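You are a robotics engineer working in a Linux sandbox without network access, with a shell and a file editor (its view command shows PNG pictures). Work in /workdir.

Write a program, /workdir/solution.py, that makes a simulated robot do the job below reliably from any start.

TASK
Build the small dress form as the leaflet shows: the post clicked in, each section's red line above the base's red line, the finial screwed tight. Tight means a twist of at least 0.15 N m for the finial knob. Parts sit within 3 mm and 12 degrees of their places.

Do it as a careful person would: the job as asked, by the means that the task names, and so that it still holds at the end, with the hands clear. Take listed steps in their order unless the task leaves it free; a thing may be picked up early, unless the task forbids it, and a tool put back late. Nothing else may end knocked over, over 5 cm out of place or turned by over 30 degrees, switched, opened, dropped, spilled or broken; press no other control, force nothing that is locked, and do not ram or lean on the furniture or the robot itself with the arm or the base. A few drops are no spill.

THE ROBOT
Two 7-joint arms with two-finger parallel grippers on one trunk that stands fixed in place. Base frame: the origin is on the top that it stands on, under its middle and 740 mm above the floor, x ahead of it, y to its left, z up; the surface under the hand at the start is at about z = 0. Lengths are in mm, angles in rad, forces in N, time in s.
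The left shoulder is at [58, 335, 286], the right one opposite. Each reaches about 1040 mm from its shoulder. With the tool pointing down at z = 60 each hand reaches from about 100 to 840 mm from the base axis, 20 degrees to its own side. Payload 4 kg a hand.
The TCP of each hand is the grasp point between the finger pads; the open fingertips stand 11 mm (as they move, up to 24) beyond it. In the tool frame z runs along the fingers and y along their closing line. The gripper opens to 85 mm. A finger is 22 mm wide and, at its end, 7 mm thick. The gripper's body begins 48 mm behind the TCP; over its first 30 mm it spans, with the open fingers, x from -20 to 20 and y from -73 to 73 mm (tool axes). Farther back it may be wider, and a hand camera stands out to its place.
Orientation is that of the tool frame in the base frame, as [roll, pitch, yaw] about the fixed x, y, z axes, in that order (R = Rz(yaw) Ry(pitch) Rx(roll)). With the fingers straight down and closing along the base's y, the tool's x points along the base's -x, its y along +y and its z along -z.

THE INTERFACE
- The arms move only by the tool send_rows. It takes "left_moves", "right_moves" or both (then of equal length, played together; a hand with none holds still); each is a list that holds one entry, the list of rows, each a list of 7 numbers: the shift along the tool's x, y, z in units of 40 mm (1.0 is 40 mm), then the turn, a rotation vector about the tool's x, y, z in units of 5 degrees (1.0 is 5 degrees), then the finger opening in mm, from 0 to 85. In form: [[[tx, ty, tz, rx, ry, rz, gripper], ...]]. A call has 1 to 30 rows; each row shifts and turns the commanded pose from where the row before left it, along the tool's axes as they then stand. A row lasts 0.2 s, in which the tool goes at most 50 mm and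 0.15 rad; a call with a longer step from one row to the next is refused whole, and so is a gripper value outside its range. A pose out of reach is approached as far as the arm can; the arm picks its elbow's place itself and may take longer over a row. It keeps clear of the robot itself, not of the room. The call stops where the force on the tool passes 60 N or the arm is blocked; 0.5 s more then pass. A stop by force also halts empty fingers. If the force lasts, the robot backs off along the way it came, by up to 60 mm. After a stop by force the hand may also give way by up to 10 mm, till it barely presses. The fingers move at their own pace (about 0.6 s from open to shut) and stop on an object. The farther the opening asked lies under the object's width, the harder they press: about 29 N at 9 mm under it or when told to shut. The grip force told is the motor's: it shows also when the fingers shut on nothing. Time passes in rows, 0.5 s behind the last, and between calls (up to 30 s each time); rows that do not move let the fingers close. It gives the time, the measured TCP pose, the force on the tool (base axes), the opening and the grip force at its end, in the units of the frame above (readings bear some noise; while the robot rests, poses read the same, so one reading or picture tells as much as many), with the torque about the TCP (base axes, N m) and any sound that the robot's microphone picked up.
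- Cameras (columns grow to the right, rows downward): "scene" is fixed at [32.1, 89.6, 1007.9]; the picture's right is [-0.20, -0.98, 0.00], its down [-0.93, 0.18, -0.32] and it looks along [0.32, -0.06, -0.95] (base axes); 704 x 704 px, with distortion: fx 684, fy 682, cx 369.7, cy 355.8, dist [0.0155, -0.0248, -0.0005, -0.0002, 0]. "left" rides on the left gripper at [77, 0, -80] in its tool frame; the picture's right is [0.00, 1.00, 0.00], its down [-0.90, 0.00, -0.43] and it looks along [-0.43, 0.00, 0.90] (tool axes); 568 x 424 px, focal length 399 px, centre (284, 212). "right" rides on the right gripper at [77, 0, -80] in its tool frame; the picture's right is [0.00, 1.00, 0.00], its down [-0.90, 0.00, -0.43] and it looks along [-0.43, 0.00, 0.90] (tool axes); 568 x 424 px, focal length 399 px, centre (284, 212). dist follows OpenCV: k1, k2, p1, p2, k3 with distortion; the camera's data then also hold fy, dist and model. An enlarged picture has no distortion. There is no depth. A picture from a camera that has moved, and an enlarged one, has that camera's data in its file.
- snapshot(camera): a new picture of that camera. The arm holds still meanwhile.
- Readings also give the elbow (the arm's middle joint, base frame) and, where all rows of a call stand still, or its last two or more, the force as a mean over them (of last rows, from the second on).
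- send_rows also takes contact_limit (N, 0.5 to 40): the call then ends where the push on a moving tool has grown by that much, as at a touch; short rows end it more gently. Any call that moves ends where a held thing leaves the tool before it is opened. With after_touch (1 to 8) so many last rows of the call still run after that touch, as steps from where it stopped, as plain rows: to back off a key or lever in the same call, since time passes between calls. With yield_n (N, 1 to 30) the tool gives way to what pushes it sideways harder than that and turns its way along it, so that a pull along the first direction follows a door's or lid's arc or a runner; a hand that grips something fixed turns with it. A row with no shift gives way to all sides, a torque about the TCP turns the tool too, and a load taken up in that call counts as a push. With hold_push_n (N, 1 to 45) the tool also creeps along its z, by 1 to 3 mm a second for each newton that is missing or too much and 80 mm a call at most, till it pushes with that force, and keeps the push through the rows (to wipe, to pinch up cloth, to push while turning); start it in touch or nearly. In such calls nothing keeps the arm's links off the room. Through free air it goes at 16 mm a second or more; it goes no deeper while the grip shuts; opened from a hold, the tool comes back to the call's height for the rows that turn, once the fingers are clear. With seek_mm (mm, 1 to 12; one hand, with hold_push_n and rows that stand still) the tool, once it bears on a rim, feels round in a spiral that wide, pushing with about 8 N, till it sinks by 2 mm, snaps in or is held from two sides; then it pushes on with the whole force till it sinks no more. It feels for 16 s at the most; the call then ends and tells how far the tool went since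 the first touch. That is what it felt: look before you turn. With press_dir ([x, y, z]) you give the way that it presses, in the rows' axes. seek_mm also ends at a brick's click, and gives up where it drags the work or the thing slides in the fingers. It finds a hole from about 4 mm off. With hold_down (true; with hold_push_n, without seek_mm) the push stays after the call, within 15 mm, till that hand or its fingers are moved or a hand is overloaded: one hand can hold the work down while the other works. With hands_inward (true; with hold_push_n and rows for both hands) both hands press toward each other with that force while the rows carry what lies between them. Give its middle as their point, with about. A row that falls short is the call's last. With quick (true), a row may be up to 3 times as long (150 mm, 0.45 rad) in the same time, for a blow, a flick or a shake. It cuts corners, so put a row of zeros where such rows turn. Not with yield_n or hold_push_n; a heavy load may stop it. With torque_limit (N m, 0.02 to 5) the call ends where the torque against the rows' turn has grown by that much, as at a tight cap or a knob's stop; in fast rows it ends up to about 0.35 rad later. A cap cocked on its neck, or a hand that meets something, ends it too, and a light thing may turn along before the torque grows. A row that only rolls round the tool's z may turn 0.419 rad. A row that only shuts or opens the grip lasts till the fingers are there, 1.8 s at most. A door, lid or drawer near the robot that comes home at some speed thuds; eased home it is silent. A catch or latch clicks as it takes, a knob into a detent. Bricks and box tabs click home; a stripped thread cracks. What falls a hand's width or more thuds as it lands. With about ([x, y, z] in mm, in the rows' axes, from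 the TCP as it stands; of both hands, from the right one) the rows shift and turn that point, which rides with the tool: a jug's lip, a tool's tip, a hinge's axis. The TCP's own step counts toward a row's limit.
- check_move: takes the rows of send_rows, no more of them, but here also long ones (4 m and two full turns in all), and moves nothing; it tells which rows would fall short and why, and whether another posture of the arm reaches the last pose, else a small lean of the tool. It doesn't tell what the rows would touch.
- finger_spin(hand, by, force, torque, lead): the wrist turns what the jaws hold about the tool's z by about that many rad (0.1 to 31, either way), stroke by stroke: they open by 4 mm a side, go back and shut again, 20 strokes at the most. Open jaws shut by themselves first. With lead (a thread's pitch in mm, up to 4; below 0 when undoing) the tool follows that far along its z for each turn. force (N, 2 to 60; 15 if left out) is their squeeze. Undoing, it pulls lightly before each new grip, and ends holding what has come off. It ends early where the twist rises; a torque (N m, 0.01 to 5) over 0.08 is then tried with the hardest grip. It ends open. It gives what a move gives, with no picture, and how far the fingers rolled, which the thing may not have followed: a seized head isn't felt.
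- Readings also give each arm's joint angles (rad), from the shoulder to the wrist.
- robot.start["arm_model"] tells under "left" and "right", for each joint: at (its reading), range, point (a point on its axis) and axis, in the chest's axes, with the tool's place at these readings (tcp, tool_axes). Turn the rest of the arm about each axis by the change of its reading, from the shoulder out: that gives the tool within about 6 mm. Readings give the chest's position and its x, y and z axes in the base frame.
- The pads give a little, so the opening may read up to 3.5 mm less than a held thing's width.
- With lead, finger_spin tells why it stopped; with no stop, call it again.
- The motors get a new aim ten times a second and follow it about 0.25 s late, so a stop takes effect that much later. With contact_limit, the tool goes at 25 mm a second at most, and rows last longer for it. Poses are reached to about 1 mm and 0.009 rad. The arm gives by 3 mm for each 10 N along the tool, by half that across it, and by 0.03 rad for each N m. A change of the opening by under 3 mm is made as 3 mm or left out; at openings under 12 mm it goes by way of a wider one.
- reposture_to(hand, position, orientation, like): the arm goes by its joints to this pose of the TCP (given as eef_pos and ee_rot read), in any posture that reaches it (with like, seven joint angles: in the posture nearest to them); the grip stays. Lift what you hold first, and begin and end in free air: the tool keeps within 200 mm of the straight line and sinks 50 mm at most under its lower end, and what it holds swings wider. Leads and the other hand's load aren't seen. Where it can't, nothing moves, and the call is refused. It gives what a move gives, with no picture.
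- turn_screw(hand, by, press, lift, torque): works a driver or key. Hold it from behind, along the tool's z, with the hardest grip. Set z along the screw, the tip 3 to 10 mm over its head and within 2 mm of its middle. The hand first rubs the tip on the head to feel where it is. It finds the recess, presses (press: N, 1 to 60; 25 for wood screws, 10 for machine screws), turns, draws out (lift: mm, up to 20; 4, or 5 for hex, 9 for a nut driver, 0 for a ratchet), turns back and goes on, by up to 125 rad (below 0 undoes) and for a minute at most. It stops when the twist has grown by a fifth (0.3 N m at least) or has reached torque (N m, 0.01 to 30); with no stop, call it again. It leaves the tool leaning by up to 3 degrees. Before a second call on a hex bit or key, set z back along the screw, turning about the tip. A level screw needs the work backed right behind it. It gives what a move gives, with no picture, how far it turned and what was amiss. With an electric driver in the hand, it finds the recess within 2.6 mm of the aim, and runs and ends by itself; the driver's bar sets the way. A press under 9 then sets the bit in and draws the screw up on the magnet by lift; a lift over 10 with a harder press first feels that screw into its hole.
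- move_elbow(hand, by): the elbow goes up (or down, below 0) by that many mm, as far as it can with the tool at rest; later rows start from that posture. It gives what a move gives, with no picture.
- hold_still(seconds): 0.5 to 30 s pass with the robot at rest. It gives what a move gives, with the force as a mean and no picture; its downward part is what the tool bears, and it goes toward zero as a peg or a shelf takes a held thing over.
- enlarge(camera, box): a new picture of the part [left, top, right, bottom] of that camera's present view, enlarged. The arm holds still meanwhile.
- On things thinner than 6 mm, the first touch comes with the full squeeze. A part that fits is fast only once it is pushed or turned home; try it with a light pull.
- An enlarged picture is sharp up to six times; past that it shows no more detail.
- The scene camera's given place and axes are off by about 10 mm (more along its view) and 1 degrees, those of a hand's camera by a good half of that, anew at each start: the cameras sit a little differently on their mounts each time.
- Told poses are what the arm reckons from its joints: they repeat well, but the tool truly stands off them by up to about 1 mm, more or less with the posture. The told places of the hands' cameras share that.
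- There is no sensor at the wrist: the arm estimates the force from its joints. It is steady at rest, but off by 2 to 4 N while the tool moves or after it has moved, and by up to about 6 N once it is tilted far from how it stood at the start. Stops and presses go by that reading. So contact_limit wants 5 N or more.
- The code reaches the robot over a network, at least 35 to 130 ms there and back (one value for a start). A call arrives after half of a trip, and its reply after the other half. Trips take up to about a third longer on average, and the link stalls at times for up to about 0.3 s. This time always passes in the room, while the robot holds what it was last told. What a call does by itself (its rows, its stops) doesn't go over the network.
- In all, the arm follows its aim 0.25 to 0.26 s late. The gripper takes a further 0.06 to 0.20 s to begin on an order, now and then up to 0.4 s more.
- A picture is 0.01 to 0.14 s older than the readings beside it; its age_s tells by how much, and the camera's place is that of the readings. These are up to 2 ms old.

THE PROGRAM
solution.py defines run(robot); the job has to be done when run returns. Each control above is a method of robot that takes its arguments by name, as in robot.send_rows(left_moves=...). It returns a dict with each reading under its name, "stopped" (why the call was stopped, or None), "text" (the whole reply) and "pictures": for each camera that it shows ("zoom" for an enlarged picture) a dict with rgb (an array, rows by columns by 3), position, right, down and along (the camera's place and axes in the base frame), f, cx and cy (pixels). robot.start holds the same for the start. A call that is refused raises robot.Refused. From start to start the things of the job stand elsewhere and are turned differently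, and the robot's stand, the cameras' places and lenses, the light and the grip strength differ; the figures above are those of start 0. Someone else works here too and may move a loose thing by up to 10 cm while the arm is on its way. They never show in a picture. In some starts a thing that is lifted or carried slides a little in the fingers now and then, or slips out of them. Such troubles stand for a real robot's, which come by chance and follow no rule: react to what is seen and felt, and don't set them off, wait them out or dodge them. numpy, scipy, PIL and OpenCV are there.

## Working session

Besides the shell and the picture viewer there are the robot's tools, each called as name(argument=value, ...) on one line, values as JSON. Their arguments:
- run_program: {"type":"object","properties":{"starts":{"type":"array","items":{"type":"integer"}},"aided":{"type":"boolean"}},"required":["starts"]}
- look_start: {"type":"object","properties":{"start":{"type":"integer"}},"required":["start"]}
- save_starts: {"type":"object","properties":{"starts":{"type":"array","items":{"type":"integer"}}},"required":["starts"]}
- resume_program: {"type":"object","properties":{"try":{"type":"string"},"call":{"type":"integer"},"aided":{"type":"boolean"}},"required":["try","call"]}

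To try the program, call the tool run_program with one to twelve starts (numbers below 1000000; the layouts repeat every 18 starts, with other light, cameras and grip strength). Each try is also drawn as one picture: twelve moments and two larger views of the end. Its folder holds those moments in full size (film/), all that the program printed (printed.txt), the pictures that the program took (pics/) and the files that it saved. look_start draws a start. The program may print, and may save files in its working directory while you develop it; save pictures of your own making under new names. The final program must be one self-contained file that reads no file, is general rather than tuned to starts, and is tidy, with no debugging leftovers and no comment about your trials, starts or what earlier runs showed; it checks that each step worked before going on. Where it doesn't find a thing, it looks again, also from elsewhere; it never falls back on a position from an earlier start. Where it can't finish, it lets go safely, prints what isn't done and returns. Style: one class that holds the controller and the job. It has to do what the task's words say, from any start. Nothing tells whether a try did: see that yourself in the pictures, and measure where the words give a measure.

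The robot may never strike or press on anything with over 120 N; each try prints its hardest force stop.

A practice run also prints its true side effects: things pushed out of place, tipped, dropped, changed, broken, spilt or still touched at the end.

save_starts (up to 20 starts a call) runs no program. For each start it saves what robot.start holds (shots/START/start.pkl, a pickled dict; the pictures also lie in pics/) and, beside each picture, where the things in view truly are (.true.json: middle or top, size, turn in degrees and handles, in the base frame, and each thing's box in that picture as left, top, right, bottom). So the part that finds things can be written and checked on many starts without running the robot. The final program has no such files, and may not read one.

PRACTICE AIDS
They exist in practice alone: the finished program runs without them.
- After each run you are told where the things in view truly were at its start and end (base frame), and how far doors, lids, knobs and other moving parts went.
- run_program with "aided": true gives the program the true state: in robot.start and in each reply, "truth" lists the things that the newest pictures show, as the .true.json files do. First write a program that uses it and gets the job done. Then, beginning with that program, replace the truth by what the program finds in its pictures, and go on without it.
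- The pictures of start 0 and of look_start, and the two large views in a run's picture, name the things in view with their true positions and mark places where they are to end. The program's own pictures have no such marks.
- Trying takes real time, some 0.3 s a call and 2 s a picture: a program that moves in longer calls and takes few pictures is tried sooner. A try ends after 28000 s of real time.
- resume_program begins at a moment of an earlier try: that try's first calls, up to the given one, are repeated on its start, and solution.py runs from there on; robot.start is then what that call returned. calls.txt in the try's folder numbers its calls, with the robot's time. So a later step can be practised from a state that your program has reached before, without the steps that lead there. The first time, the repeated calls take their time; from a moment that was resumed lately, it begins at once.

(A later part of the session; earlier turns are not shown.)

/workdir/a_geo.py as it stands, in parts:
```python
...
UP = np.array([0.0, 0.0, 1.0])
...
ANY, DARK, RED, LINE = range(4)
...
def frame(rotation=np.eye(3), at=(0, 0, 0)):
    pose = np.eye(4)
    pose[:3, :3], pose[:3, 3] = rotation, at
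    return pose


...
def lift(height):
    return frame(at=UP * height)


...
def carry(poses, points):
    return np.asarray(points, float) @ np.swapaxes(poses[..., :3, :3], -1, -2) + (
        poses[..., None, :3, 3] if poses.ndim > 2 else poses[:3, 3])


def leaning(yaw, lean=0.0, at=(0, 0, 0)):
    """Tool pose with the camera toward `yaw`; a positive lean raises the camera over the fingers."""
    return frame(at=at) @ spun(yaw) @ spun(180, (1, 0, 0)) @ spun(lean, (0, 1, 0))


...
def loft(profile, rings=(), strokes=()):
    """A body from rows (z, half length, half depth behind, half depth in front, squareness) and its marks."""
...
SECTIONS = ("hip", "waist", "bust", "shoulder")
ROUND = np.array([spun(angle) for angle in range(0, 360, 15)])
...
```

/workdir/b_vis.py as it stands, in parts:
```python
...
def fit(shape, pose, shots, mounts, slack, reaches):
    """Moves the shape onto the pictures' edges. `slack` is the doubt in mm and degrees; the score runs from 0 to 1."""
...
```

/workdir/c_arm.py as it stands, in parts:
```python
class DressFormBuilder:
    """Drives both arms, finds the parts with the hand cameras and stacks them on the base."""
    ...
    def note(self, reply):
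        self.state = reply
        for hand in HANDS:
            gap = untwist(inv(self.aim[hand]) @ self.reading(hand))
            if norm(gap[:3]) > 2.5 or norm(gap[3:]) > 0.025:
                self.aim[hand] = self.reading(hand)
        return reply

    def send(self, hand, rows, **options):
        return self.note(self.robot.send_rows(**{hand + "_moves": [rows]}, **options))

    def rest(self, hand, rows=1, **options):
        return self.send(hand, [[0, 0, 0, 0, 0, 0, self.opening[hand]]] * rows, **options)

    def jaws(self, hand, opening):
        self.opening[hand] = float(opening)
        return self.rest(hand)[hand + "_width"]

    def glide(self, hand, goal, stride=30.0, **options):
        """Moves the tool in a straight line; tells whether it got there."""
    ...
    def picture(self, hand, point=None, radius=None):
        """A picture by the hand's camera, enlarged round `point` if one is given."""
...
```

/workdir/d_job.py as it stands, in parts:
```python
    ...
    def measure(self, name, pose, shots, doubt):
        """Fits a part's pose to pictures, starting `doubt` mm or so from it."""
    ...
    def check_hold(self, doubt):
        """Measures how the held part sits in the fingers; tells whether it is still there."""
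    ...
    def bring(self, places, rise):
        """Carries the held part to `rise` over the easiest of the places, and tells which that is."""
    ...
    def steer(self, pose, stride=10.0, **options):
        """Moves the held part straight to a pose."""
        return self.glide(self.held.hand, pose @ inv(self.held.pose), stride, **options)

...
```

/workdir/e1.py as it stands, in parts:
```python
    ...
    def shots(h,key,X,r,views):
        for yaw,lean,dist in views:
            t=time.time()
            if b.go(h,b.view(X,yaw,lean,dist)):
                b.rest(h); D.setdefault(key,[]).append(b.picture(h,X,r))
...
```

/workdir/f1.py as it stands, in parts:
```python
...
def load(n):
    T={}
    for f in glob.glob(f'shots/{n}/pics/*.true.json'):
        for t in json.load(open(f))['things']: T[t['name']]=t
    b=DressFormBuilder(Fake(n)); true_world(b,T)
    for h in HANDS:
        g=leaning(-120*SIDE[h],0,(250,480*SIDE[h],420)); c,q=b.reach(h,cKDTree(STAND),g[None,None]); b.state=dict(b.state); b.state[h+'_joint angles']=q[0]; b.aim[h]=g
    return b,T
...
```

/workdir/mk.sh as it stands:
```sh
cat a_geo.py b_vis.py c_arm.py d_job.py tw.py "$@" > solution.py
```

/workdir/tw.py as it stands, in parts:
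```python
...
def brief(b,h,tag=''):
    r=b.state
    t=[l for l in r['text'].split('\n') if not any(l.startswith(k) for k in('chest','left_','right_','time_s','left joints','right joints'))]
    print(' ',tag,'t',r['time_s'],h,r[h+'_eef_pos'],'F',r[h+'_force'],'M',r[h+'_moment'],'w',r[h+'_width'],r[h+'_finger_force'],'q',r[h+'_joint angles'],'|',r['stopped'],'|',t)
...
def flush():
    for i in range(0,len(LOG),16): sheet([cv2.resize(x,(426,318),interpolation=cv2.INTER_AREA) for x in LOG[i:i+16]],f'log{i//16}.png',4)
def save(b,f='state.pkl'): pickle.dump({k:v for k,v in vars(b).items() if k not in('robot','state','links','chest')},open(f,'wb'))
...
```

View /workdir/runs/013_start0/log0.png

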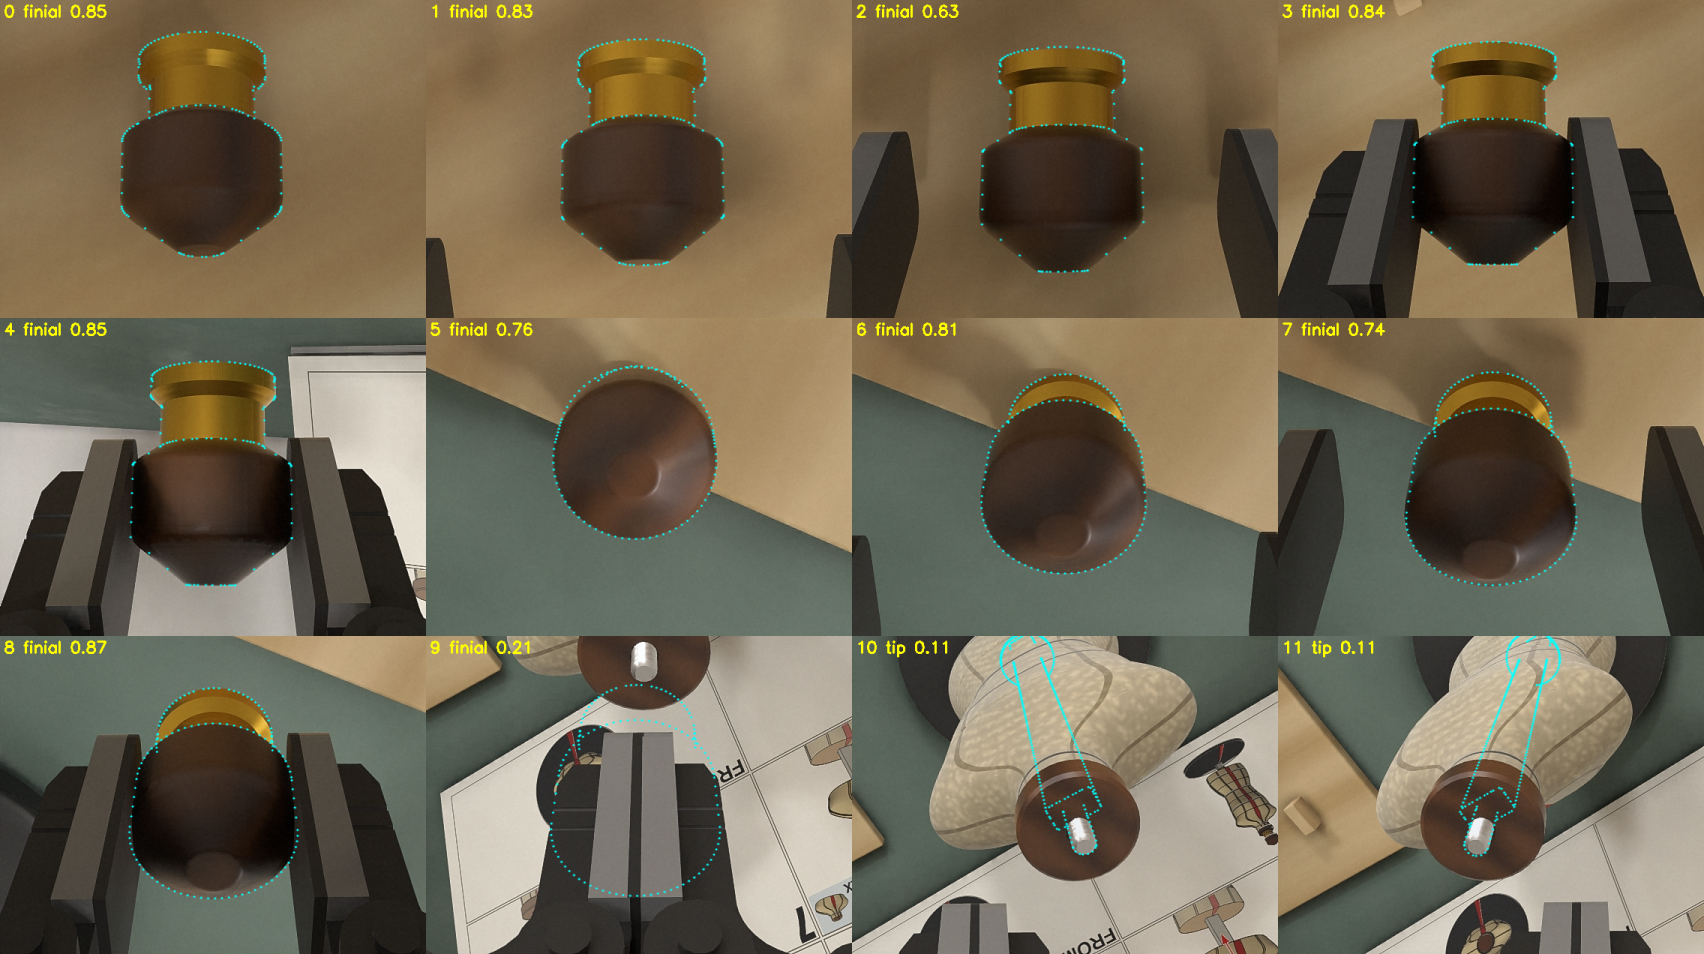

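```bash
cd /workdir && cat >> tw.py <<'EOF'
_note=DressFormBuilder.note
def _n(s,r):
    t=[l for l in r['text'].split('\n') if l and not any(l.startswith(k) for k in('chest','left_','right_','time_s'))]
    if t or r['stopped']: print('     !',r['time_s'],[x[:230] for x in t] or r['stopped'])
    return _note(s,r)
DressFormBuilder.note=_n
def boot(robot,st='/workdir/runs/009_start0/state.pkl',n=0):
    b=DressFormBuilder(SimpleNamespace(start={**pickle.load(open(f'/workdir/shots/{n}/start.pkl','rb')),**robot.start})); b.robot=robot
    st=pickle.load(open(st,'rb')); st.pop('aim'); vars(b).update(st)
    return b
EOF
cat > e5.py <<'EOF'
def run(robot):
    print(robot.start['text']); print(robot.start['stopped'])
EOF
sh mk.sh e5.py
```

```text
(no output)
```

resume_program(try="013_start0", call=265)

```text
start 0: the program ran to its end; ended at 471 s after 0 calls; force stops 0; side effects: none; picture: runs/014_start0/film.png
truly, at the start (base frame, mm): dress form base middle [397.0, 10.0, 14.0], turned 89.0 degrees; hip section middle [248.0, 357.0, 31.0], turned 27.0 degrees; waist section middle [417.0, 219.0, 32.0], turned -106.0 degrees; bust section middle [292.0, 233.0, 30.0], turned 61.0 degrees; shoulder section middle [490.0, 341.0, 30.0], turned 113.0 degrees; neck disc middle [276.0, -205.0, 14.0], turned 70.0 degrees; form post middle [407.0, -278.0, 27.0], turned -1.0 degrees; finial knob middle [332.0, -269.0, 22.0], turned 151.0 degrees; torso parts board middle [363.0, 288.0, 5.0], turned -91.0 degrees; dress form leaflet middle [608.0, -21.0, 133.0], turned -87.0 degrees; blue sample shorts middle [350.0, 543.0, 31.0], its own corners (two of the hem, then the upper outer ends) [[308.0, 503.0, 1.0], [435.0, 531.0, 2.0], [400.0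, 580.0, 2.0], [264.0, 590.0, 1.0]], the middle of its top edge [353.0, 651.0, 4.0], 23% lying open; post parts board middle [362.0, -277.0, 14.0], turned -91.0 degrees
truly, at the end (base frame, mm): dress form base middle [397.0, 10.0, 14.0], turned 89.0 degrees; hip section middle [396.0, 10.0, 77.0], turned 89.0 degrees; waist section middle [398.0, 10.0, 122.0], turned 88.0 degrees; bust section middle [400.0, 9.0, 165.0], turned 88.0 degrees; shoulder section middle [398.0, 9.0, 210.0], turned 89.0 degrees; neck disc middle [398.0, 9.0, 239.0], turned 76.0 degrees; form post middle [397.0, 10.0, 132.0], turned 89.0 degrees; finial knob middle [436.0, -214.0, 22.0], turned -139.0 degrees; post parts board middle [362.0, -277.0, 14.0], turned -91.0 degrees; dress form leaflet middle [608.0, -21.0, 133.0], turned -87.0 degrees
time_s: 471.3
left_eef_pos: [327.3, -236.9, 329.7]
left_ee_rot: [3.115, -0.4, -1.192]
left_force: [-1.0, 0.6, -2.2]
left_moment: [-0.04, -0.19, -0.06]
left_width: 0.0
left_finger_force: 22.1
left_joint angles: [1.119, 0.483, 0.038, 1.227, -0.098, 1.037, 0.141]
left_elbow: [149.9, 156.1, 658.0]
right_eef_pos: [250.0, -470.0, 430.3]
right_ee_rot: [3.14, -0.002, 0.003]
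right_force: [0.6, 0.6, -1.1]
right_moment: [-0.13, 0.14, -0.22]
right_width: 40.5
right_finger_force: 0.1
right_joint angles: [-0.012, -0.225, 0.454, 1.637, 0.099, 1.705, 0.471]
right_elbow: [-31.9, -335.0, 697.1]
chest position: [0.0, 0.2, 285.8]
chest axes: [[1.0, 0.0, 0.0], [0.0, 1.0, 0.0], [0.0, 0.0, 1.0]]
None
```

```bash
cd /workdir && cat > e5.py <<'EOF'
def run(robot):
    b=boot(robot); h='left'; b.opening[h]=0
    brief(b,h,'start')
    for i in range(6):
        b.glide(h,lift(40)@b.aim[h],10); brief(b,h,'mv')
    for i in range(6):
        b.glide(h,frame(at=(0,-100*(-1)**i,0))@b.aim[h],20); brief(b,h,'side')
    b.picture(h)
EOF
sh mk.sh e5.py
```

```text
(no output)
```

resume_program(try="013_start0", call=263)

```text
start 0: the program ran to its end; ended at 484 s after 13 calls; force stops 0; side effects: none; picture: runs/015_start0/film.png
truly, at the start (base frame, mm): dress form base middle [397.0, 10.0, 14.0], turned 89.0 degrees; hip section middle [248.0, 357.0, 31.0], turned 27.0 degrees; waist section middle [417.0, 219.0, 32.0], turned -106.0 degrees; bust section middle [292.0, 233.0, 30.0], turned 61.0 degrees; shoulder section middle [490.0, 341.0, 30.0], turned 113.0 degrees; neck disc middle [276.0, -205.0, 14.0], turned 70.0 degrees; form post middle [407.0, -278.0, 27.0], turned -1.0 degrees; finial knob middle [332.0, -269.0, 22.0], turned 151.0 degrees; torso parts board middle [363.0, 288.0, 5.0], turned -91.0 degrees; dress form leaflet middle [608.0, -21.0, 133.0], turned -87.0 degrees; blue sample shorts middle [350.0, 543.0, 31.0], its own corners (two of the hem, then the upper outer ends) [[308.0, 503.0, 1.0], [435.0, 531.0, 2.0], [400.0, 580.0, 2.0], [264.0, 590.0, 1.0]], the middle of its top edge [353.0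, 651.0, 4.0], 23% lying open; post parts board middle [362.0, -277.0, 14.0], turned -91.0 degrees
truly, at the end (base frame, mm): dress form base middle [397.0, 10.0, 14.0], turned 89.0 degrees; hip section middle [396.0, 10.0, 77.0], turned 89.0 degrees; waist section middle [398.0, 10.0, 122.0], turned 88.0 degrees; bust section middle [400.0, 9.0, 165.0], turned 88.0 degrees; shoulder section middle [398.0, 9.0, 210.0], turned 89.0 degrees; neck disc middle [398.0, 9.0, 239.0], turned 76.0 degrees; form post middle [397.0, 10.0, 132.0], turned 89.0 degrees; finial knob middle [342.0, -150.0, 26.0], turned -77.0 degrees; post parts board middle [362.0, -277.0, 14.0], turned -91.0 degrees; dress form leaflet middle [608.0, -21.0, 133.0], turned -87.0 degrees
! 470.3 ["left joints allow a turn about the tool's z of: [3.491, -3.665]"]
  mv t 470.3 left [338.7, -141.9, 265.6] F [1.3, 1.2, -1.6] M [-0.11, 0.11, -0.09] w 26.8 29.2 q [1.068, 0.599, 0.063, 1.157, -0.035, 1.382, 0.148] | None | []
     ! 471.8 ["left joints allow a turn about the tool's z of: [3.316, -3.665]", 'heard: thud', 'stopped in row 5 (left hand): the held thing left the tool; the commanded pose is now the measured one']
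  mv t 471.8 left [339.4, -141.7, 306.0] F [0.2, 0.7, 1.2] M [-0.02, 0.01, 0.0] w 0.0 21.7 q [1.08, 0.585, 0.093, 1.054, -0.051, 1.499, 0.159] | stopped in row 5 (left hand): the held thing left the tool; the commanded pose is now the measured one | ['heard: thud', 'stopped in row 5 (left hand): the held thing left the tool; the commanded pose is now the measured one']
     ! 473.3 ["left joints allow a turn about the tool's z of: [3.142, -3.491]"]
  mv t 473.3 left [339.1, -141.6, 345.8] F [0.5, 1.6, -0.1] M [-0.19, -0.1, -0.06] w 0.0 21.9 q [1.077, 0.585, 0.089, 0.925, -0.047, 1.628, 0.154] | None | []
     ! 475.2 ["left joints allow a turn about the tool's z of: [2.967, -3.142]"]
  side t 475.2 left [338.6, -242.2, 345.3] F [-1.3, 2.0, -1.1] M [-0.17, -0.21, -0.05] w 0.0 22.1 q [1.121, 1.007, 0.087, 0.086, -0.08, 2.046, 0.047] | None | []
     ! 476.9 ["left joints allow a turn about the tool's z of: [3.142, -3.491]"]
  side t 476.9 left [338.6, -141.4, 345.6] F [-1.7, 2.0, 0.3] M [-0.24, -0.34, 0.01] w 0.0 21.9 q [1.068, 0.583, 0.072, 0.93, -0.038, 1.623, 0.148] | None | []
     ! 478.9 ["left joints allow a turn about the tool's z of: [2.967, -3.142]"]
  side t 478.9 left [338.4, -242.1, 345.4] F [-0.2, 1.4, 0.1] M [-0.11, -0.2, -0.11] w 0.0 22.1 q [1.119, 1.007, 0.072, 0.082, -0.066, 2.047, 0.045] | None | []
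     ! 480.6 ["left joints allow a turn about the tool's z of: [3.142, -3.491]"]
  side t 480.6 left [338.9, -141.9, 346.2] F [-0.3, 0.2, 1.6] M [0.09, -0.2, -0.07] w 0.0 21.5 q [1.08, 0.583, 0.099, 0.929, -0.054, 1.625, 0.157] | None | []
     ! 482.4 ["left joints allow a turn about the tool's z of: [2.967, -2.967]"]
  side t 482.4 left [338.6, -242.5, 345.5] F [-0.6, 1.7, 1.6] M [-0.27, -0.07, 0.02] w 0.0 22.0 q [1.121, 1.011, 0.096, 0.075, -0.089, 2.053, 0.045] | None | []
     ! 484.2 ["left joints allow a turn about the tool's z of: [3.142, -3.491]"]
  side t 484.2 left [338.8, -142.7, 346.3] F [-0.3, 0.0, -0.3] M [0.09, -0.16, -0.14] w 0.0 21.9 q [1.073, 0.585, 0.082, 0.925, -0.045, 1.627, 0.15] | None | []
```

```bash
cd /workdir && sed -i "s/for k in('chest','left_','right_','time_s'))\]/for k in('chest','left_','right_','time_s','left joints','right joints'))]/" tw.py && cat > e5.py <<'EOF'
def run(robot):
    b=boot(robot); h='left'; b.opening[h]=52.4
    b.glide(h,lift(-8)@b.aim[h],4); b.jaws(h,0)
    brief(b,h,'start')
    for i in range(6):
        b.glide(h,lift(40)@b.aim[h],10); print(b.state['time_s'],b.state[h+'_width'])
        b.picture(h,carry(b.aim[h],(0,0,10)),30)
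    for i in range(10):
        b.glide(h,frame(at=(0,60*(-1)**i,0))@b.aim[h],10); print(b.state['time_s'],b.state[h+'_width'])
    b.picture(h,carry(b.aim[h],(0,0,10)),30)
EOF
sh mk.sh e5.py
```

```text
(no output)
```

resume_program(try="013_start0", call=260)

```text
start 0: the program ran to its end; ended at 495 s after 25 calls; force stops 0; side effects: form finial is still touched; picture: runs/016_start0/film.png
truly, at the start (base frame, mm): dress form base middle [397.0, 10.0, 14.0], turned 89.0 degrees; hip section middle [248.0, 357.0, 31.0], turned 27.0 degrees; waist section middle [417.0, 219.0, 32.0], turned -106.0 degrees; bust section middle [292.0, 233.0, 30.0], turned 61.0 degrees; shoulder section middle [490.0, 341.0, 30.0], turned 113.0 degrees; neck disc middle [276.0, -205.0, 14.0], turned 70.0 degrees; form post middle [407.0, -278.0, 27.0], turned -1.0 degrees; finial knob middle [332.0, -269.0, 22.0], turned 151.0 degrees; torso parts board middle [363.0, 288.0, 5.0], turned -91.0 degrees; dress form leaflet middle [608.0, -21.0, 133.0], turned -87.0 degrees; blue sample shorts middle [350.0, 543.0, 31.0], its own corners (two of the hem, then the upper outer ends) [[308.0, 503.0, 1.0], [435.0, 531.0, 2.0], [400.0, 580.0, 2.0], [264.0, 590.0, 1.0]], the middle of its top edge [353.0, 651.0, 4.0], 23% lying open; post parts board middle [362.0, -277.0, 14.0], turned -91.0 degrees
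truly, at the end (base frame, mm): dress form base middle [397.0, 10.0, 14.0], turned 89.0 degrees; hip section middle [396.0, 10.0, 77.0], turned 89.0 degrees; waist section middle [398.0, 10.0, 122.0], turned 88.0 degrees; bust section middle [400.0, 9.0, 165.0], turned 88.0 degrees; shoulder section middle [398.0, 9.0, 210.0], turned 89.0 degrees; neck disc middle [398.0, 9.0, 239.0], turned 76.0 degrees; form post middle [397.0, 10.0, 132.0], turned 89.0 degrees; finial knob middle [338.0, -142.0, 266.0], turned -58.0 degrees; post parts board middle [362.0, -277.0, 14.0], turned -91.0 degrees; dress form leaflet middle [608.0, -21.0, 133.0], turned -87.0 degrees
  start t 465.7 left [339.0, -142.8, 37.2] F [0.4, 0.5, 0.5] M [0.04, 0.0, -0.07] w 26.4 28.6 q [1.063, 0.857, 0.052, 1.464, -0.059, 0.82, 0.171] | None | []
467.0 26.4
468.6 26.4
470.2 26.4
471.8 26.4
473.4 26.4
475.0 26.4
477.0 26.4
479.0 26.4
480.9 26.4
482.9 26.4
484.8 26.4
486.8 26.4
488.7 26.4
490.7 26.4
492.6 26.4
494.6 26.4
```

```bash
cd /workdir && cat > e5.py <<'EOF'
def run(robot):
    b=boot(robot); h='left'; b.opening[h]=0
    b.poses['base'][:2,3]=397.3,9.1
    for n in ('post',*SECTIONS,'disc'): b.poses[n]=b.seat(n)
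    b.poses.pop('finial')
    g=SimpleNamespace(pose=leaning(0,0,(0,0,28.2)),width=26.5,gape=52,cost=0)
    b.held=SimpleNamespace(hand=h,name='finial',grip=g,width=26.4,pose=inv(g.pose))
    try:
        b.check_hold(3)
        entry=b.entry('finial')
        seat=b.bring(b.seat('finial')@ROUND,entry+25)
        b.check_hold(2)
        start=b.aim[h]; shots=[]
        for side in (-20,20):
            b.glide(h,start@frame(at=(0,side,0)),15); shots.append(b.picture(h,b.poses['disc'][:3,3]+10*UP,30))
        stud=loft([(0,2.9),(9.2,2.9),(10.2,2.1)],[(10.2,ANY)])
        pose,score=fit(stud,seat,shots,b.mounts,(2,2,1,.1,.1,.001),(3,2,1.5,1,1))
        for s in shots: b.log('stud',stud,pose,s,score)
        print(b.measure('disc',b.poses['disc'],shots,2))
        seat=frame(seat[:3,:3],pose[:3,3])
        b.steer(lift(entry+25)@seat); b.steer(lift(entry+3)@seat,5,contact_limit=8)
        b.picture(h,seat[:3,3]+10*UP,35)
        b.steer(lift(-3)@seat,0.7,contact_limit=5); brief(b,h,'touch')
        print('over seat',(b.aim[h]@b.held.pose)[2,3]-seat[2,3])
        b.picture(h,seat[:3,3]+10*UP,35)
        save(b)
        for k in range(4):
            b.note(robot.finger_spin(hand=h,by=6.28,force=15,torque=0.05,lead=1.0)); brief(b,h,'spin')
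            b.picture(h,seat[:3,3]+10*UP,35)
    finally: flush()
EOF
sh mk.sh e5.py
```

```text
(no output)
```

resume_program(try="016_start0", call=285)

```text
start 0: the program ran to its end; ended at 635 s after 20 calls; force stops 0; side effects: none; picture: runs/017_start0/film.png
truly, at the start (base frame, mm): dress form base middle [397.0, 10.0, 14.0], turned 89.0 degrees; hip section middle [248.0, 357.0, 31.0], turned 27.0 degrees; waist section middle [417.0, 219.0, 32.0], turned -106.0 degrees; bust section middle [292.0, 233.0, 30.0], turned 61.0 degrees; shoulder section middle [490.0, 341.0, 30.0], turned 113.0 degrees; neck disc middle [276.0, -205.0, 14.0], turned 70.0 degrees; form post middle [407.0, -278.0, 27.0], turned -1.0 degrees; finial knob middle [332.0, -269.0, 22.0], turned 151.0 degrees; torso parts board middle [363.0, 288.0, 5.0], turned -91.0 degrees; dress form leaflet middle [608.0, -21.0, 133.0], turned -87.0 degrees; blue sample shorts middle [350.0, 543.0, 31.0], its own corners (two of the hem, then the upper outer ends) [[308.0, 503.0, 1.0], [435.0, 531.0, 2.0], [400.0, 580.0, 2.0], [264.0, 590.0, 1.0]], the middle of its top edge [353.0, 651.0, 4.0], 23% lying open; post parts board middle [362.0, -277.0, 14.0], turned -91.0 degrees
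truly, at the end (base frame, mm): dress form base middle [397.0, 10.0, 14.0], turned 89.0 degrees; hip section middle [396.0, 10.0, 77.0], turned 89.0 degrees; waist section middle [398.0, 10.0, 122.0], turned 88.0 degrees; bust section middle [400.0, 9.0, 165.0], turned 88.0 degrees; shoulder section middle [398.0, 9.0, 210.0], turned 89.0 degrees; neck disc middle [398.0, 9.0, 239.0], turned 76.0 degrees; finial knob middle [397.0, 10.0, 263.0], turned -36.0 degrees; dress form leaflet middle [608.0, -21.0, 133.0], turned -87.0 degrees; torso parts board middle [363.0, 288.0, 5.0], turned -91.0 degrees; post parts board middle [362.0, -277.0, 14.0], turned -91.0 degrees
   fit 0 finial 0.85 [ 338.04 -141.99  266.94] tilt 0.3 yaw -66.4
   in hand moved [-0.67 -0.15  0.13  0.29  0.32 -0.  ]
   fit 1 finial 0.85 [397.23   8.9  296.56] tilt 0.3 yaw -46.1
   in hand moved [ 0.12  0.02  0.1   0.01 -0.1  -0.  ]
   fit 2 stud 0.57 [396.94  10.32 248.98] tilt 0.0 yaw -46.1
   fit 3 stud 0.57 [396.94  10.32 248.98] tilt 0.0 yaw -46.1
   fit 4 disc 0.72 [397.41  10.03 238.89] tilt 0.1 yaw 88.9
(array([[  0.02,  -1.  ,  -0.  , 397.42],
       [  1.  ,   0.02,  -0.  ,  10.03],
       [  0.  ,  -0.  ,   1.  , 233.89],
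       [  0.  ,   0.  ,   0.  ,   1.  ]]), np.float64(0.7207544726405999))
     ! 505.3 ["stopped in row 14 (left hand): the force on the tool changed by as much as was asked; the commanded pose now lies on the row's line, as far along as the tool got"]
  touch t 505.3 left [398.0, 10.1, 278.4] F [-2.0, 0.8, 1.2] M [-0.1, -0.46, -0.01] w 26.4 29.0 q [0.81, 0.394, 0.087, 1.454, -0.038, 1.292, 0.087] | stopped in row 14 (left hand): the force on the tool changed by as much as was asked; the commanded pose now lies on the row's line, as far along as the tool got | ["stopped in row 14 (left hand): the force on the tool changed by as much as was asked; the commanded pose now lies on the row's line, as far along as the tool got"]
over seat 6.541995560076941
     ! 541.9 ['fingers rolled: 6.283', 'strokes: 4']
  spin t 541.9 left [397.4, 10.3, 276.8] F [-0.6, 1.4, 0.7] M [-0.12, -0.21, -0.02] w 38.7 0.0 q [0.513, 0.426, -0.367, 1.445, 0.152, 1.299, -0.086] | None | ['fingers rolled: 6.283', 'strokes: 4']
     ! 567.4 ['fingers rolled: 6.283', 'strokes: 3']
  spin t 567.4 left [398.2, 9.7, 275.8] F [0.6, 0.9, -1.4] M [-0.13, 0.1, -0.09] w 38.7 0.1 q [0.136, 0.63, -1.1, 1.429, 0.559, 1.421, 2.704] | None | ['fingers rolled: 6.283', 'strokes: 3']
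     ! 601.8 ['fingers rolled: 6.283', 'strokes: 3']
  spin t 601.8 left [397.6, 10.0, 274.7] F [0.2, 2.0, -0.3] M [-0.24, -0.1, -0.09] w 38.7 0.0 q [0.143, 0.628, -1.094, 1.431, 0.562, 1.421, 2.693] | None | ['fingers rolled: 6.283', 'strokes: 3']
     ! 635.3 ['fingers rolled: 6.283', 'strokes: 3']
  spin t 635.3 left [398.0, 9.6, 274.3] F [0.1, 1.9, 0.2] M [-0.19, -0.15, -0.12] w 38.7 0.0 q [0.148, 0.625, -1.084, 1.433, 0.56, 1.417, 2.695] | None | ['fingers rolled: 6.283', 'strokes: 3']
```

```bash
cd /workdir && cat > e5.py <<'EOF'
def run(robot):
    b=boot(robot,'/workdir/runs/017_start0/state.pkl'); h='left'; b.opening[h]=38.7
    seat=b.seat('finial')
    try:
        for k in range(3):
            b.note(robot.finger_spin(hand=h,by=20,force=15,torque=0.25,lead=1.0)); brief(b,h,'spin')
            b.picture(h,seat[:3,3]+10*UP,35)
            if 'rolled: 20' not in b.state['text']: break
        print(b.state['text']); print(b.state.keys())
    finally: flush()
EOF
sh mk.sh e5.py
```

```text
(no output)
```

resume_program(try="017_start0", call=305)

```text
start 0: the program ran to its end; ended at 702 s after 2 calls; force stops 0; side effects: none; picture: runs/018_start0/film.png
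truly, at the start (base frame, mm): dress form base middle [397.0, 10.0, 14.0], turned 89.0 degrees; hip section middle [248.0, 357.0, 31.0], turned 27.0 degrees; waist section middle [417.0, 219.0, 32.0], turned -106.0 degrees; bust section middle [292.0, 233.0, 30.0], turned 61.0 degrees; shoulder section middle [490.0, 341.0, 30.0], turned 113.0 degrees; neck disc middle [276.0, -205.0, 14.0], turned 70.0 degrees; form post middle [407.0, -278.0, 27.0], turned -1.0 degrees; finial knob middle [332.0, -269.0, 22.0], turned 151.0 degrees; torso parts board middle [363.0, 288.0, 5.0], turned -91.0 degrees; dress form leaflet middle [608.0, -21.0, 133.0], turned -87.0 degrees; blue sample shorts middle [350.0, 543.0, 31.0], its own corners (two of the hem, then the upper outer ends) [[308.0, 503.0, 1.0], [435.0, 531.0, 2.0], [400.0, 580.0, 2.0], [264.0, 590.0, 1.0]], the middle of its top edge [353.0, 651.0, 4.0], 23% lying open; post parts board middle [362.0, -277.0, 14.0], turned -91.0 degrees
truly, at the end (base frame, mm): dress form base middle [397.0, 10.0, 14.0], turned 89.0 degrees; hip section middle [396.0, 10.0, 77.0], turned 88.0 degrees; waist section middle [398.0, 10.0, 122.0], turned 87.0 degrees; bust section middle [400.0, 9.0, 165.0], turned 87.0 degrees; shoulder section middle [398.0, 9.0, 210.0], turned 88.0 degrees; neck disc middle [398.0, 9.0, 239.0], turned 74.0 degrees; finial knob middle [397.0, 10.0, 261.0], turned -58.0 degrees; dress form leaflet middle [608.0, -21.0, 133.0], turned -87.0 degrees; torso parts board middle [363.0, 288.0, 5.0], turned -91.0 degrees; post parts board middle [362.0, -277.0, 14.0], turned -91.0 degrees
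     ! 701.9 ['fingers rolled: 12.427', 'strokes: 6', 'stopped: the twist at the wrist rose to the torque asked for']
  spin t 701.9 left [397.7, 9.5, 272.3] F [0.3, 1.4, 0.0] M [-0.11, -0.02, -0.06] w 38.7 0.0 q [0.169, 0.602, -1.04, 1.447, 0.545, 1.393, 2.218] | the twist at the wrist rose to the torque asked for | ['fingers rolled: 12.427', 'strokes: 6', 'stopped: the twist at the wrist rose to the torque asked for']
time_s: 701.9
left_eef_pos: [397.7, 9.5, 272.3]
left_ee_rot: [3.124, 0.017, 2.836]
left_force: [0.3, 1.4, 0.0]
left_mean force: [0.36, 1.36, -0.05]
left_moment: [-0.11, -0.02, -0.06]
left_width: 38.7
left_finger_force: 0.0
left_joint angles: [0.169, 0.602, -1.04, 1.447, 0.545, 1.393, 2.218]
left_elbow: [292.0, 299.1, 636.1]
right_eef_pos: [249.9, -470.0, 430.3]
right_ee_rot: [3.14, -0.002, 0.003]
right_force: [0.6, 0.7, -1.3]
right_mean force: [0.63, 0.67, -1.24]
right_moment: [-0.17, 0.16, -0.23]
right_width: 40.5
right_finger_force: 0.0
right_joint angles: [-0.012, -0.225, 0.452, 1.637, 0.099, 1.705, 0.471]
right_elbow: [-32.1, -334.9, 697.0]
chest position: [0.0, 0.2, 285.8]
chest axes: [[1.0, 0.0, 0.0], [0.0, 1.0, 0.0], [0.0, 0.0, 1.0]]
fingers rolled: 12.427
strokes: 6
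stopped: the twist at the wrist rose to the torque asked for
dict_keys(['stopped', 'text', 'time_s', 'left_eef_pos', 'left_ee_rot', 'left_force', 'left_mean force', 'left_moment', 'left_width', 'left_finger_force', 'left_joint angles', 'left_elbow', 'right_eef_pos', 'right_ee_rot', 'right_force', 'right_mean force', 'right_moment', 'right_width', 'right_finger_force', 'right_joint angles', 'right_elbow', 'chest position', 'chest axes', 'fingers rolled', 'strokes', 'pictures'])
```

```bash
cd /workdir && cat > e5.py <<'EOF'
def run(robot):
    b=boot(robot,'/workdir/runs/017_start0/state.pkl'); h='left'; b.opening[h]=38.7
    b.jaws(h,0); b.rest(h,3)
    def yaw(): return np.degrees(b.state[h+'_ee_rot'][2])
    print('0',round(yaw(),1),b.state[h+'_moment'])
    for d in [-3]*10+[3]*10+[4]*18:
        b.send(h,[[0,0,0,0,0,d/5,0],[0]*7,[0]*7]); print(d,round(yaw(),1),b.state[h+'_moment'][2],end=' | ')
    b.jaws(h,50)
EOF
sh mk.sh e5.py
```

```text
(no output)
```

resume_program(try="018_start0", call=307)

```text
start 0: the program ran to its end; ended at 749 s after 41 calls; force stops 0; side effects: none; picture: runs/019_start0/film.png
truly, at the start (base frame, mm): dress form base middle [397.0, 10.0, 14.0], turned 89.0 degrees; hip section middle [248.0, 357.0, 31.0], turned 27.0 degrees; waist section middle [417.0, 219.0, 32.0], turned -106.0 degrees; bust section middle [292.0, 233.0, 30.0], turned 61.0 degrees; shoulder section middle [490.0, 341.0, 30.0], turned 113.0 degrees; neck disc middle [276.0, -205.0, 14.0], turned 70.0 degrees; form post middle [407.0, -278.0, 27.0], turned -1.0 degrees; finial knob middle [332.0, -269.0, 22.0], turned 151.0 degrees; torso parts board middle [363.0, 288.0, 5.0], turned -91.0 degrees; dress form leaflet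 middle [608.0, -21.0, 133.0], turned -87.0 degrees; blue sample shorts middle [350.0, 543.0, 31.0], its own corners (two of the hem, then the upper outer ends) [[308.0, 503.0, 1.0], [435.0, 531.0, 2.0], [400.0, 580.0, 2.0], [264.0, 590.0, 1.0]], the middle of its top edge [353.0, 651.0, 4.0], 23% lying open; post parts board middle [362.0, -277.0, 14.0], turned -91.0 degrees
truly, at the end (base frame, mm): dress form base middle [397.0, 10.0, 14.0], turned 89.0 degrees; hip section middle [396.0, 10.0, 77.0], turned 86.0 degrees; waist section middle [398.0, 10.0, 122.0], turned 85.0 degrees; bust section middle [400.0, 9.0, 165.0], turned 85.0 degrees; shoulder section middle [398.0, 9.0, 210.0], turned 86.0 degrees; neck disc middle [398.0, 9.0, 239.0], turned 73.0 degrees; finial knob middle [397.0, 10.0, 261.0], turned -65.0 degrees; dress form leaflet middle [608.0, -21.0, 133.0], turned -87.0 degrees; torso parts board middle [363.0, 288.0, 5.0], turned -91.0 degrees; post parts board middle [362.0, -277.0, 14.0], turned -91.0 degrees
0 162.5 [-0.15, 0.0, -0.08]
-3 165.6 -0.09 | -3 168.6 -0.1 | -3 171.5 -0.23 | -3 174.7 -0.14 | -3 177.6 -0.19 | -3 -179.3 -0.07 | -3 -176.4 -0.21 | -3 -173.2 -0.06 | -3 -170.4 -0.13 | -3 -167.5 0.0 | 3 -170.2 -0.09 | 3 -173.1 -0.03 | 3 -176.2 0.0 | 3 -179.1 -0.04 | 3 177.8 0.04 | 3 174.9 0.03 | 3 172.0 0.0 | 3 168.8 -0.07 | 3 166.0 -0.08 | 3 163.2 0.01 | 4 159.1 0.13 | 4 155.0 0.06 | 4 150.9 0.04 | 4 146.9 0.0 | 4 143.0 0.09 | 4 139.2 0.15 | 4 134.7 -0.01 | 4 131.0 -0.05 | 4 127.0 0.11 | 4 123.1 -0.04 | 4 119.1 0.07 | 4 115.0 0.07 | 4 110.9 -0.04 | 4 106.9 0.02 | 4 103.1 0.03 | 4 99.1 0.03 | 4 95.0 -0.01 | 4 90.9 0.04 |
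```

```bash
cd /workdir && cat > e5.py <<'EOF'
def run(robot):
    b=boot(robot,'/workdir/runs/017_start0/state.pkl'); h='left'; b.opening[h]=38.7
    def yaw(): return np.degrees(b.state[h+'_ee_rot'][2])
    def tr():
        r=robot.enlarge(camera=h,box=[184,120,384,270])
        return [{k:v for k,v in t.items() if k not in('box','size','name')} for t in r['truth'] if 'finial' in t['name']]
    print(tr())
    b.jaws(h,0); b.rest(h,3)
    print('0',round(yaw(),1),b.state[h+'_moment'],b.state[h+'_width'],tr())
    for d in [8]*5+[-8]*6+[8]*6:
        b.send(h,[[0,0,0,0,0,d/5,0],[0]*7,[0]*7]); print(d,round(yaw(),1),b.state[h+'_moment'][2],b.state[h+'_finger_force'],tr())
    b.jaws(h,50)
EOF
sh mk.sh e5.py
```

```text
(no output)
```

resume_program(try="018_start0", call=307, aided=true)

```text
start 0: the program ran to its end; ended at 726 s after 39 calls; force stops 0; side effects: none; picture: runs/020_start0/film.png
truly, at the start (base frame, mm): dress form base middle [397.0, 10.0, 14.0], turned 89.0 degrees; hip section middle [248.0, 357.0, 31.0], turned 27.0 degrees; waist section middle [417.0, 219.0, 32.0], turned -106.0 degrees; bust section middle [292.0, 233.0, 30.0], turned 61.0 degrees; shoulder section middle [490.0, 341.0, 30.0], turned 113.0 degrees; neck disc middle [276.0, -205.0, 14.0], turned 70.0 degrees; form post middle [407.0, -278.0, 27.0], turned -1.0 degrees; finial knob middle [332.0, -269.0, 22.0], turned 151.0 degrees; torso parts board middle [363.0, 288.0, 5.0], turned -91.0 degrees; dress form leaflet middle [608.0, -21.0, 133.0], turned -87.0 degrees; blue sample shorts middle [350.0, 543.0, 31.0], its own corners (two of the hem, then the upper outer ends) [[308.0, 503.0, 1.0], [435.0, 531.0, 2.0], [400.0, 580.0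, 2.0], [264.0, 590.0, 1.0]], the middle of its top edge [353.0, 651.0, 4.0], 23% lying open; post parts board middle [362.0, -277.0, 14.0], turned -91.0 degrees
truly, at the end (base frame, mm): dress form base middle [397.0, 10.0, 14.0], turned 89.0 degrees; hip section middle [396.0, 10.0, 77.0], turned 86.0 degrees; waist section middle [398.0, 10.0, 122.0], turned 85.0 degrees; bust section middle [400.0, 9.0, 165.0], turned 85.0 degrees; shoulder section middle [398.0, 9.0, 210.0], turned 87.0 degrees; neck disc middle [398.0, 9.0, 239.0], turned 73.0 degrees; finial knob middle [397.0, 10.0, 261.0], turned -62.0 degrees; dress form leaflet middle [608.0, -21.0, 133.0], turned -87.0 degrees; torso parts board middle [363.0, 288.0, 5.0], turned -91.0 degrees; post parts board middle [362.0, -277.0, 14.0], turned -91.0 degrees
[{'centre': [397.0, 10.0, 261.0], 'yaw': -58.0, 'tilt': 0, 'foot_top_z': [244.0, 278.0]}]
0 162.5 [-0.12, 0.0, -0.07] 26.4 [{'centre': [397.0, 10.0, 261.0], 'yaw': -58.0, 'tilt': 0, 'foot_top_z': [244.0, 278.0]}]
8 155.0 -0.01 28.8 [{'centre': [397.0, 10.0, 261.0], 'yaw': -62.0, 'tilt': 0, 'foot_top_z': [244.0, 278.0]}]
8 146.7 -0.03 29.0 [{'centre': [397.0, 10.0, 261.0], 'yaw': -63.0, 'tilt': 0, 'foot_top_z': [244.0, 278.0]}]
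8 139.0 0.05 28.4 [{'centre': [397.0, 10.0, 261.0], 'yaw': -64.0, 'tilt': 0, 'foot_top_z': [244.0, 278.0]}]
8 130.9 -0.08 28.9 [{'centre': [397.0, 10.0, 261.0], 'yaw': -64.0, 'tilt': 0, 'foot_top_z': [244.0, 278.0]}]
8 122.8 0.11 29.0 [{'centre': [397.0, 10.0, 261.0], 'yaw': -64.0, 'tilt': 0, 'foot_top_z': [244.0, 278.0]}]
-8 130.4 -0.06 29.3 [{'centre': [397.0, 10.0, 261.0], 'yaw': -57.0, 'tilt': 0, 'foot_top_z': [244.0, 278.0]}]
-8 138.5 -0.01 28.9 [{'centre': [397.0, 10.0, 261.0], 'yaw': -49.0, 'tilt': 0, 'foot_top_z': [244.0, 278.0]}]
-8 146.5 -0.08 29.1 [{'centre': [397.0, 10.0, 261.0], 'yaw': -42.0, 'tilt': 0, 'foot_top_z': [244.0, 278.0]}]
-8 154.8 -0.16 29.0 [{'centre': [397.0, 10.0, 261.0], 'yaw': -33.0, 'tilt': 0, 'foot_top_z': [244.0, 278.0]}]
-8 162.7 -0.15 28.7 [{'centre': [397.0, 10.0, 261.0], 'yaw': -25.0, 'tilt': 0, 'foot_top_z': [244.0, 278.0]}]
-8 170.9 -0.1 28.6 [{'centre': [397.0, 10.0, 261.0], 'yaw': -17.0, 'tilt': 0, 'foot_top_z': [244.0, 278.0]}]
8 162.8 -0.14 28.8 [{'centre': [397.0, 10.0, 261.0], 'yaw': -25.0, 'tilt': 0, 'foot_top_z': [244.0, 278.0]}]
8 154.7 0.02 29.2 [{'centre': [397.0, 10.0, 261.0], 'yaw': -33.0, 'tilt': 0, 'foot_top_z': [244.0, 278.0]}]
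8 146.8 -0.07 28.9 [{'centre': [397.0, 10.0, 261.0], 'yaw': -41.0, 'tilt': 0, 'foot_top_z': [244.0, 278.0]}]
8 138.7 -0.06 28.7 [{'centre': [397.0, 10.0, 261.0], 'yaw': -49.0, 'tilt': 0, 'foot_top_z': [244.0, 278.0]}]
8 131.0 0.14 28.7 [{'centre': [397.0, 10.0, 261.0], 'yaw': -57.0, 'tilt': 0, 'foot_top_z': [244.0, 278.0]}]
8 122.7 0.05 28.8 [{'centre': [397.0, 10.0, 261.0], 'yaw': -63.0, 'tilt': 0, 'foot_top_z': [244.0, 278.0]}]
```

```bash
cd /workdir && cat > e5.py <<'EOF'
def run(robot):
    b=boot(robot,'/workdir/runs/017_start0/state.pkl'); h='left'; b.opening[h]=38.7
    def yaw(): return np.degrees(b.state[h+'_ee_rot'][2])
    def tr():
        r=robot.snapshot(camera=h)
        return [(t['name'][:8],t['yaw']) for t in r['truth'] if any(k in t['name'] for k in('finial','form base','post','hip'))]
    print(tr())
    for tq in (0.2,0.25,0.3,0.35,0.4,0.5,0.7,1.0,1.5):
        b.note(robot.finger_spin(hand=h,by=1.5,force=15,torque=tq,lead=1.0)); print(tq,tr())
EOF
sh mk.sh e5.py
```

```text
(no output)
```

resume_program(try="018_start0", call=307, aided=true)

```text
start 0: the program ran to its end; ended at 850 s after 19 calls; force stops 0; side effects: none; picture: runs/021_start0/film.png
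truly, at the start (base frame, mm): dress form base middle [397.0, 10.0, 14.0], turned 89.0 degrees; hip section middle [248.0, 357.0, 31.0], turned 27.0 degrees; waist section middle [417.0, 219.0, 32.0], turned -106.0 degrees; bust section middle [292.0, 233.0, 30.0], turned 61.0 degrees; shoulder section middle [490.0, 341.0, 30.0], turned 113.0 degrees; neck disc middle [276.0, -205.0, 14.0], turned 70.0 degrees; form post middle [407.0, -278.0, 27.0], turned -1.0 degrees; finial knob middle [332.0, -269.0, 22.0], turned 151.0 degrees; torso parts board middle [363.0, 288.0, 5.0], turned -91.0 degrees; dress form leaflet middle [608.0, -21.0, 133.0], turned -87.0 degrees; blue sample shorts middle [350.0, 543.0, 31.0], its own corners (two of the hem, then the upper outer ends) [[308.0, 503.0, 1.0], [435.0, 531.0, 2.0], [400.0, 580.0, 2.0], [264.0, 590.0, 1.0]], the middle of its top edge [353.0, 651.0, 4.0], 23% lying open; post parts board middle [362.0, -277.0, 14.0], turned -91.0 degrees
truly, at the end (base frame, mm): dress form base middle [397.0, 10.0, 14.0], turned 89.0 degrees; hip section middle [396.0, 10.0, 77.0], turned 86.0 degrees; waist section middle [398.0, 10.0, 122.0], turned 85.0 degrees; bust section middle [400.0, 9.0, 165.0], turned 85.0 degrees; shoulder section middle [398.0, 9.0, 210.0], turned 86.0 degrees; neck disc middle [398.0, 9.0, 239.0], turned 73.0 degrees; finial knob middle [397.0, 10.0, 261.0], turned -87.0 degrees; dress form leaflet middle [608.0, -21.0, 133.0], turned -87.0 degrees; torso parts board middle [363.0, 288.0, 5.0], turned -91.0 degrees; post parts board middle [362.0, -277.0, 14.0], turned -91.0 degrees
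[('dress fo', 89.0), ('hip sect', 88.0), ('finial k', -58.0), ('post par', -91.0)]
     ! 713.5 ['fingers rolled: 0.035', 'strokes: 2', 'stopped: the twist at the wrist rose to the torque asked for']
0.2 [('dress fo', 89.0), ('hip sect', 87.0), ('finial k', -55.0), ('post par', -91.0)]
     ! 725.4 ['fingers rolled: 0.192', 'strokes: 2', 'stopped: the twist at the wrist rose to the torque asked for']
0.25 [('dress fo', 89.0), ('hip sect', 86.0), ('finial k', -60.0), ('post par', -91.0)]
     ! 741.1 ['fingers rolled: 1.501', 'strokes: 2']
0.3 [('dress fo', 89.0), ('hip sect', 86.0), ('finial k', -66.0), ('post par', -91.0)]
     ! 763.3 ['fingers rolled: 1.501', 'strokes: 2']
0.35 [('dress fo', 89.0), ('hip sect', 86.0), ('finial k', -67.0), ('post par', -91.0)]
     ! 779.4 ['fingers rolled: 1.501', 'strokes: 2']
0.4 [('dress fo', 89.0), ('hip sect', 86.0), ('finial k', -80.0), ('post par', -91.0)]
     ! 801.3 ['fingers rolled: 1.501', 'strokes: 2']
0.5 [('dress fo', 89.0), ('hip sect', 86.0), ('finial k', -81.0), ('post par', -91.0)]
     ! 815.5 ['fingers rolled: 1.501', 'strokes: 2']
0.7 [('dress fo', 89.0), ('hip sect', 86.0), ('finial k', -84.0), ('post par', -91.0)]
     ! 829.3 ['fingers rolled: 1.501', 'strokes: 2']
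1.0 [('dress fo', 89.0), ('hip sect', 86.0), ('finial k', -87.0), ('post par', -91.0)]
     ! 850.1 ['fingers rolled: 1.501', 'strokes: 2']
1.5 [('dress fo', 89.0), ('hip sect', 86.0), ('finial k', -87.0), ('post par', -91.0)]
```

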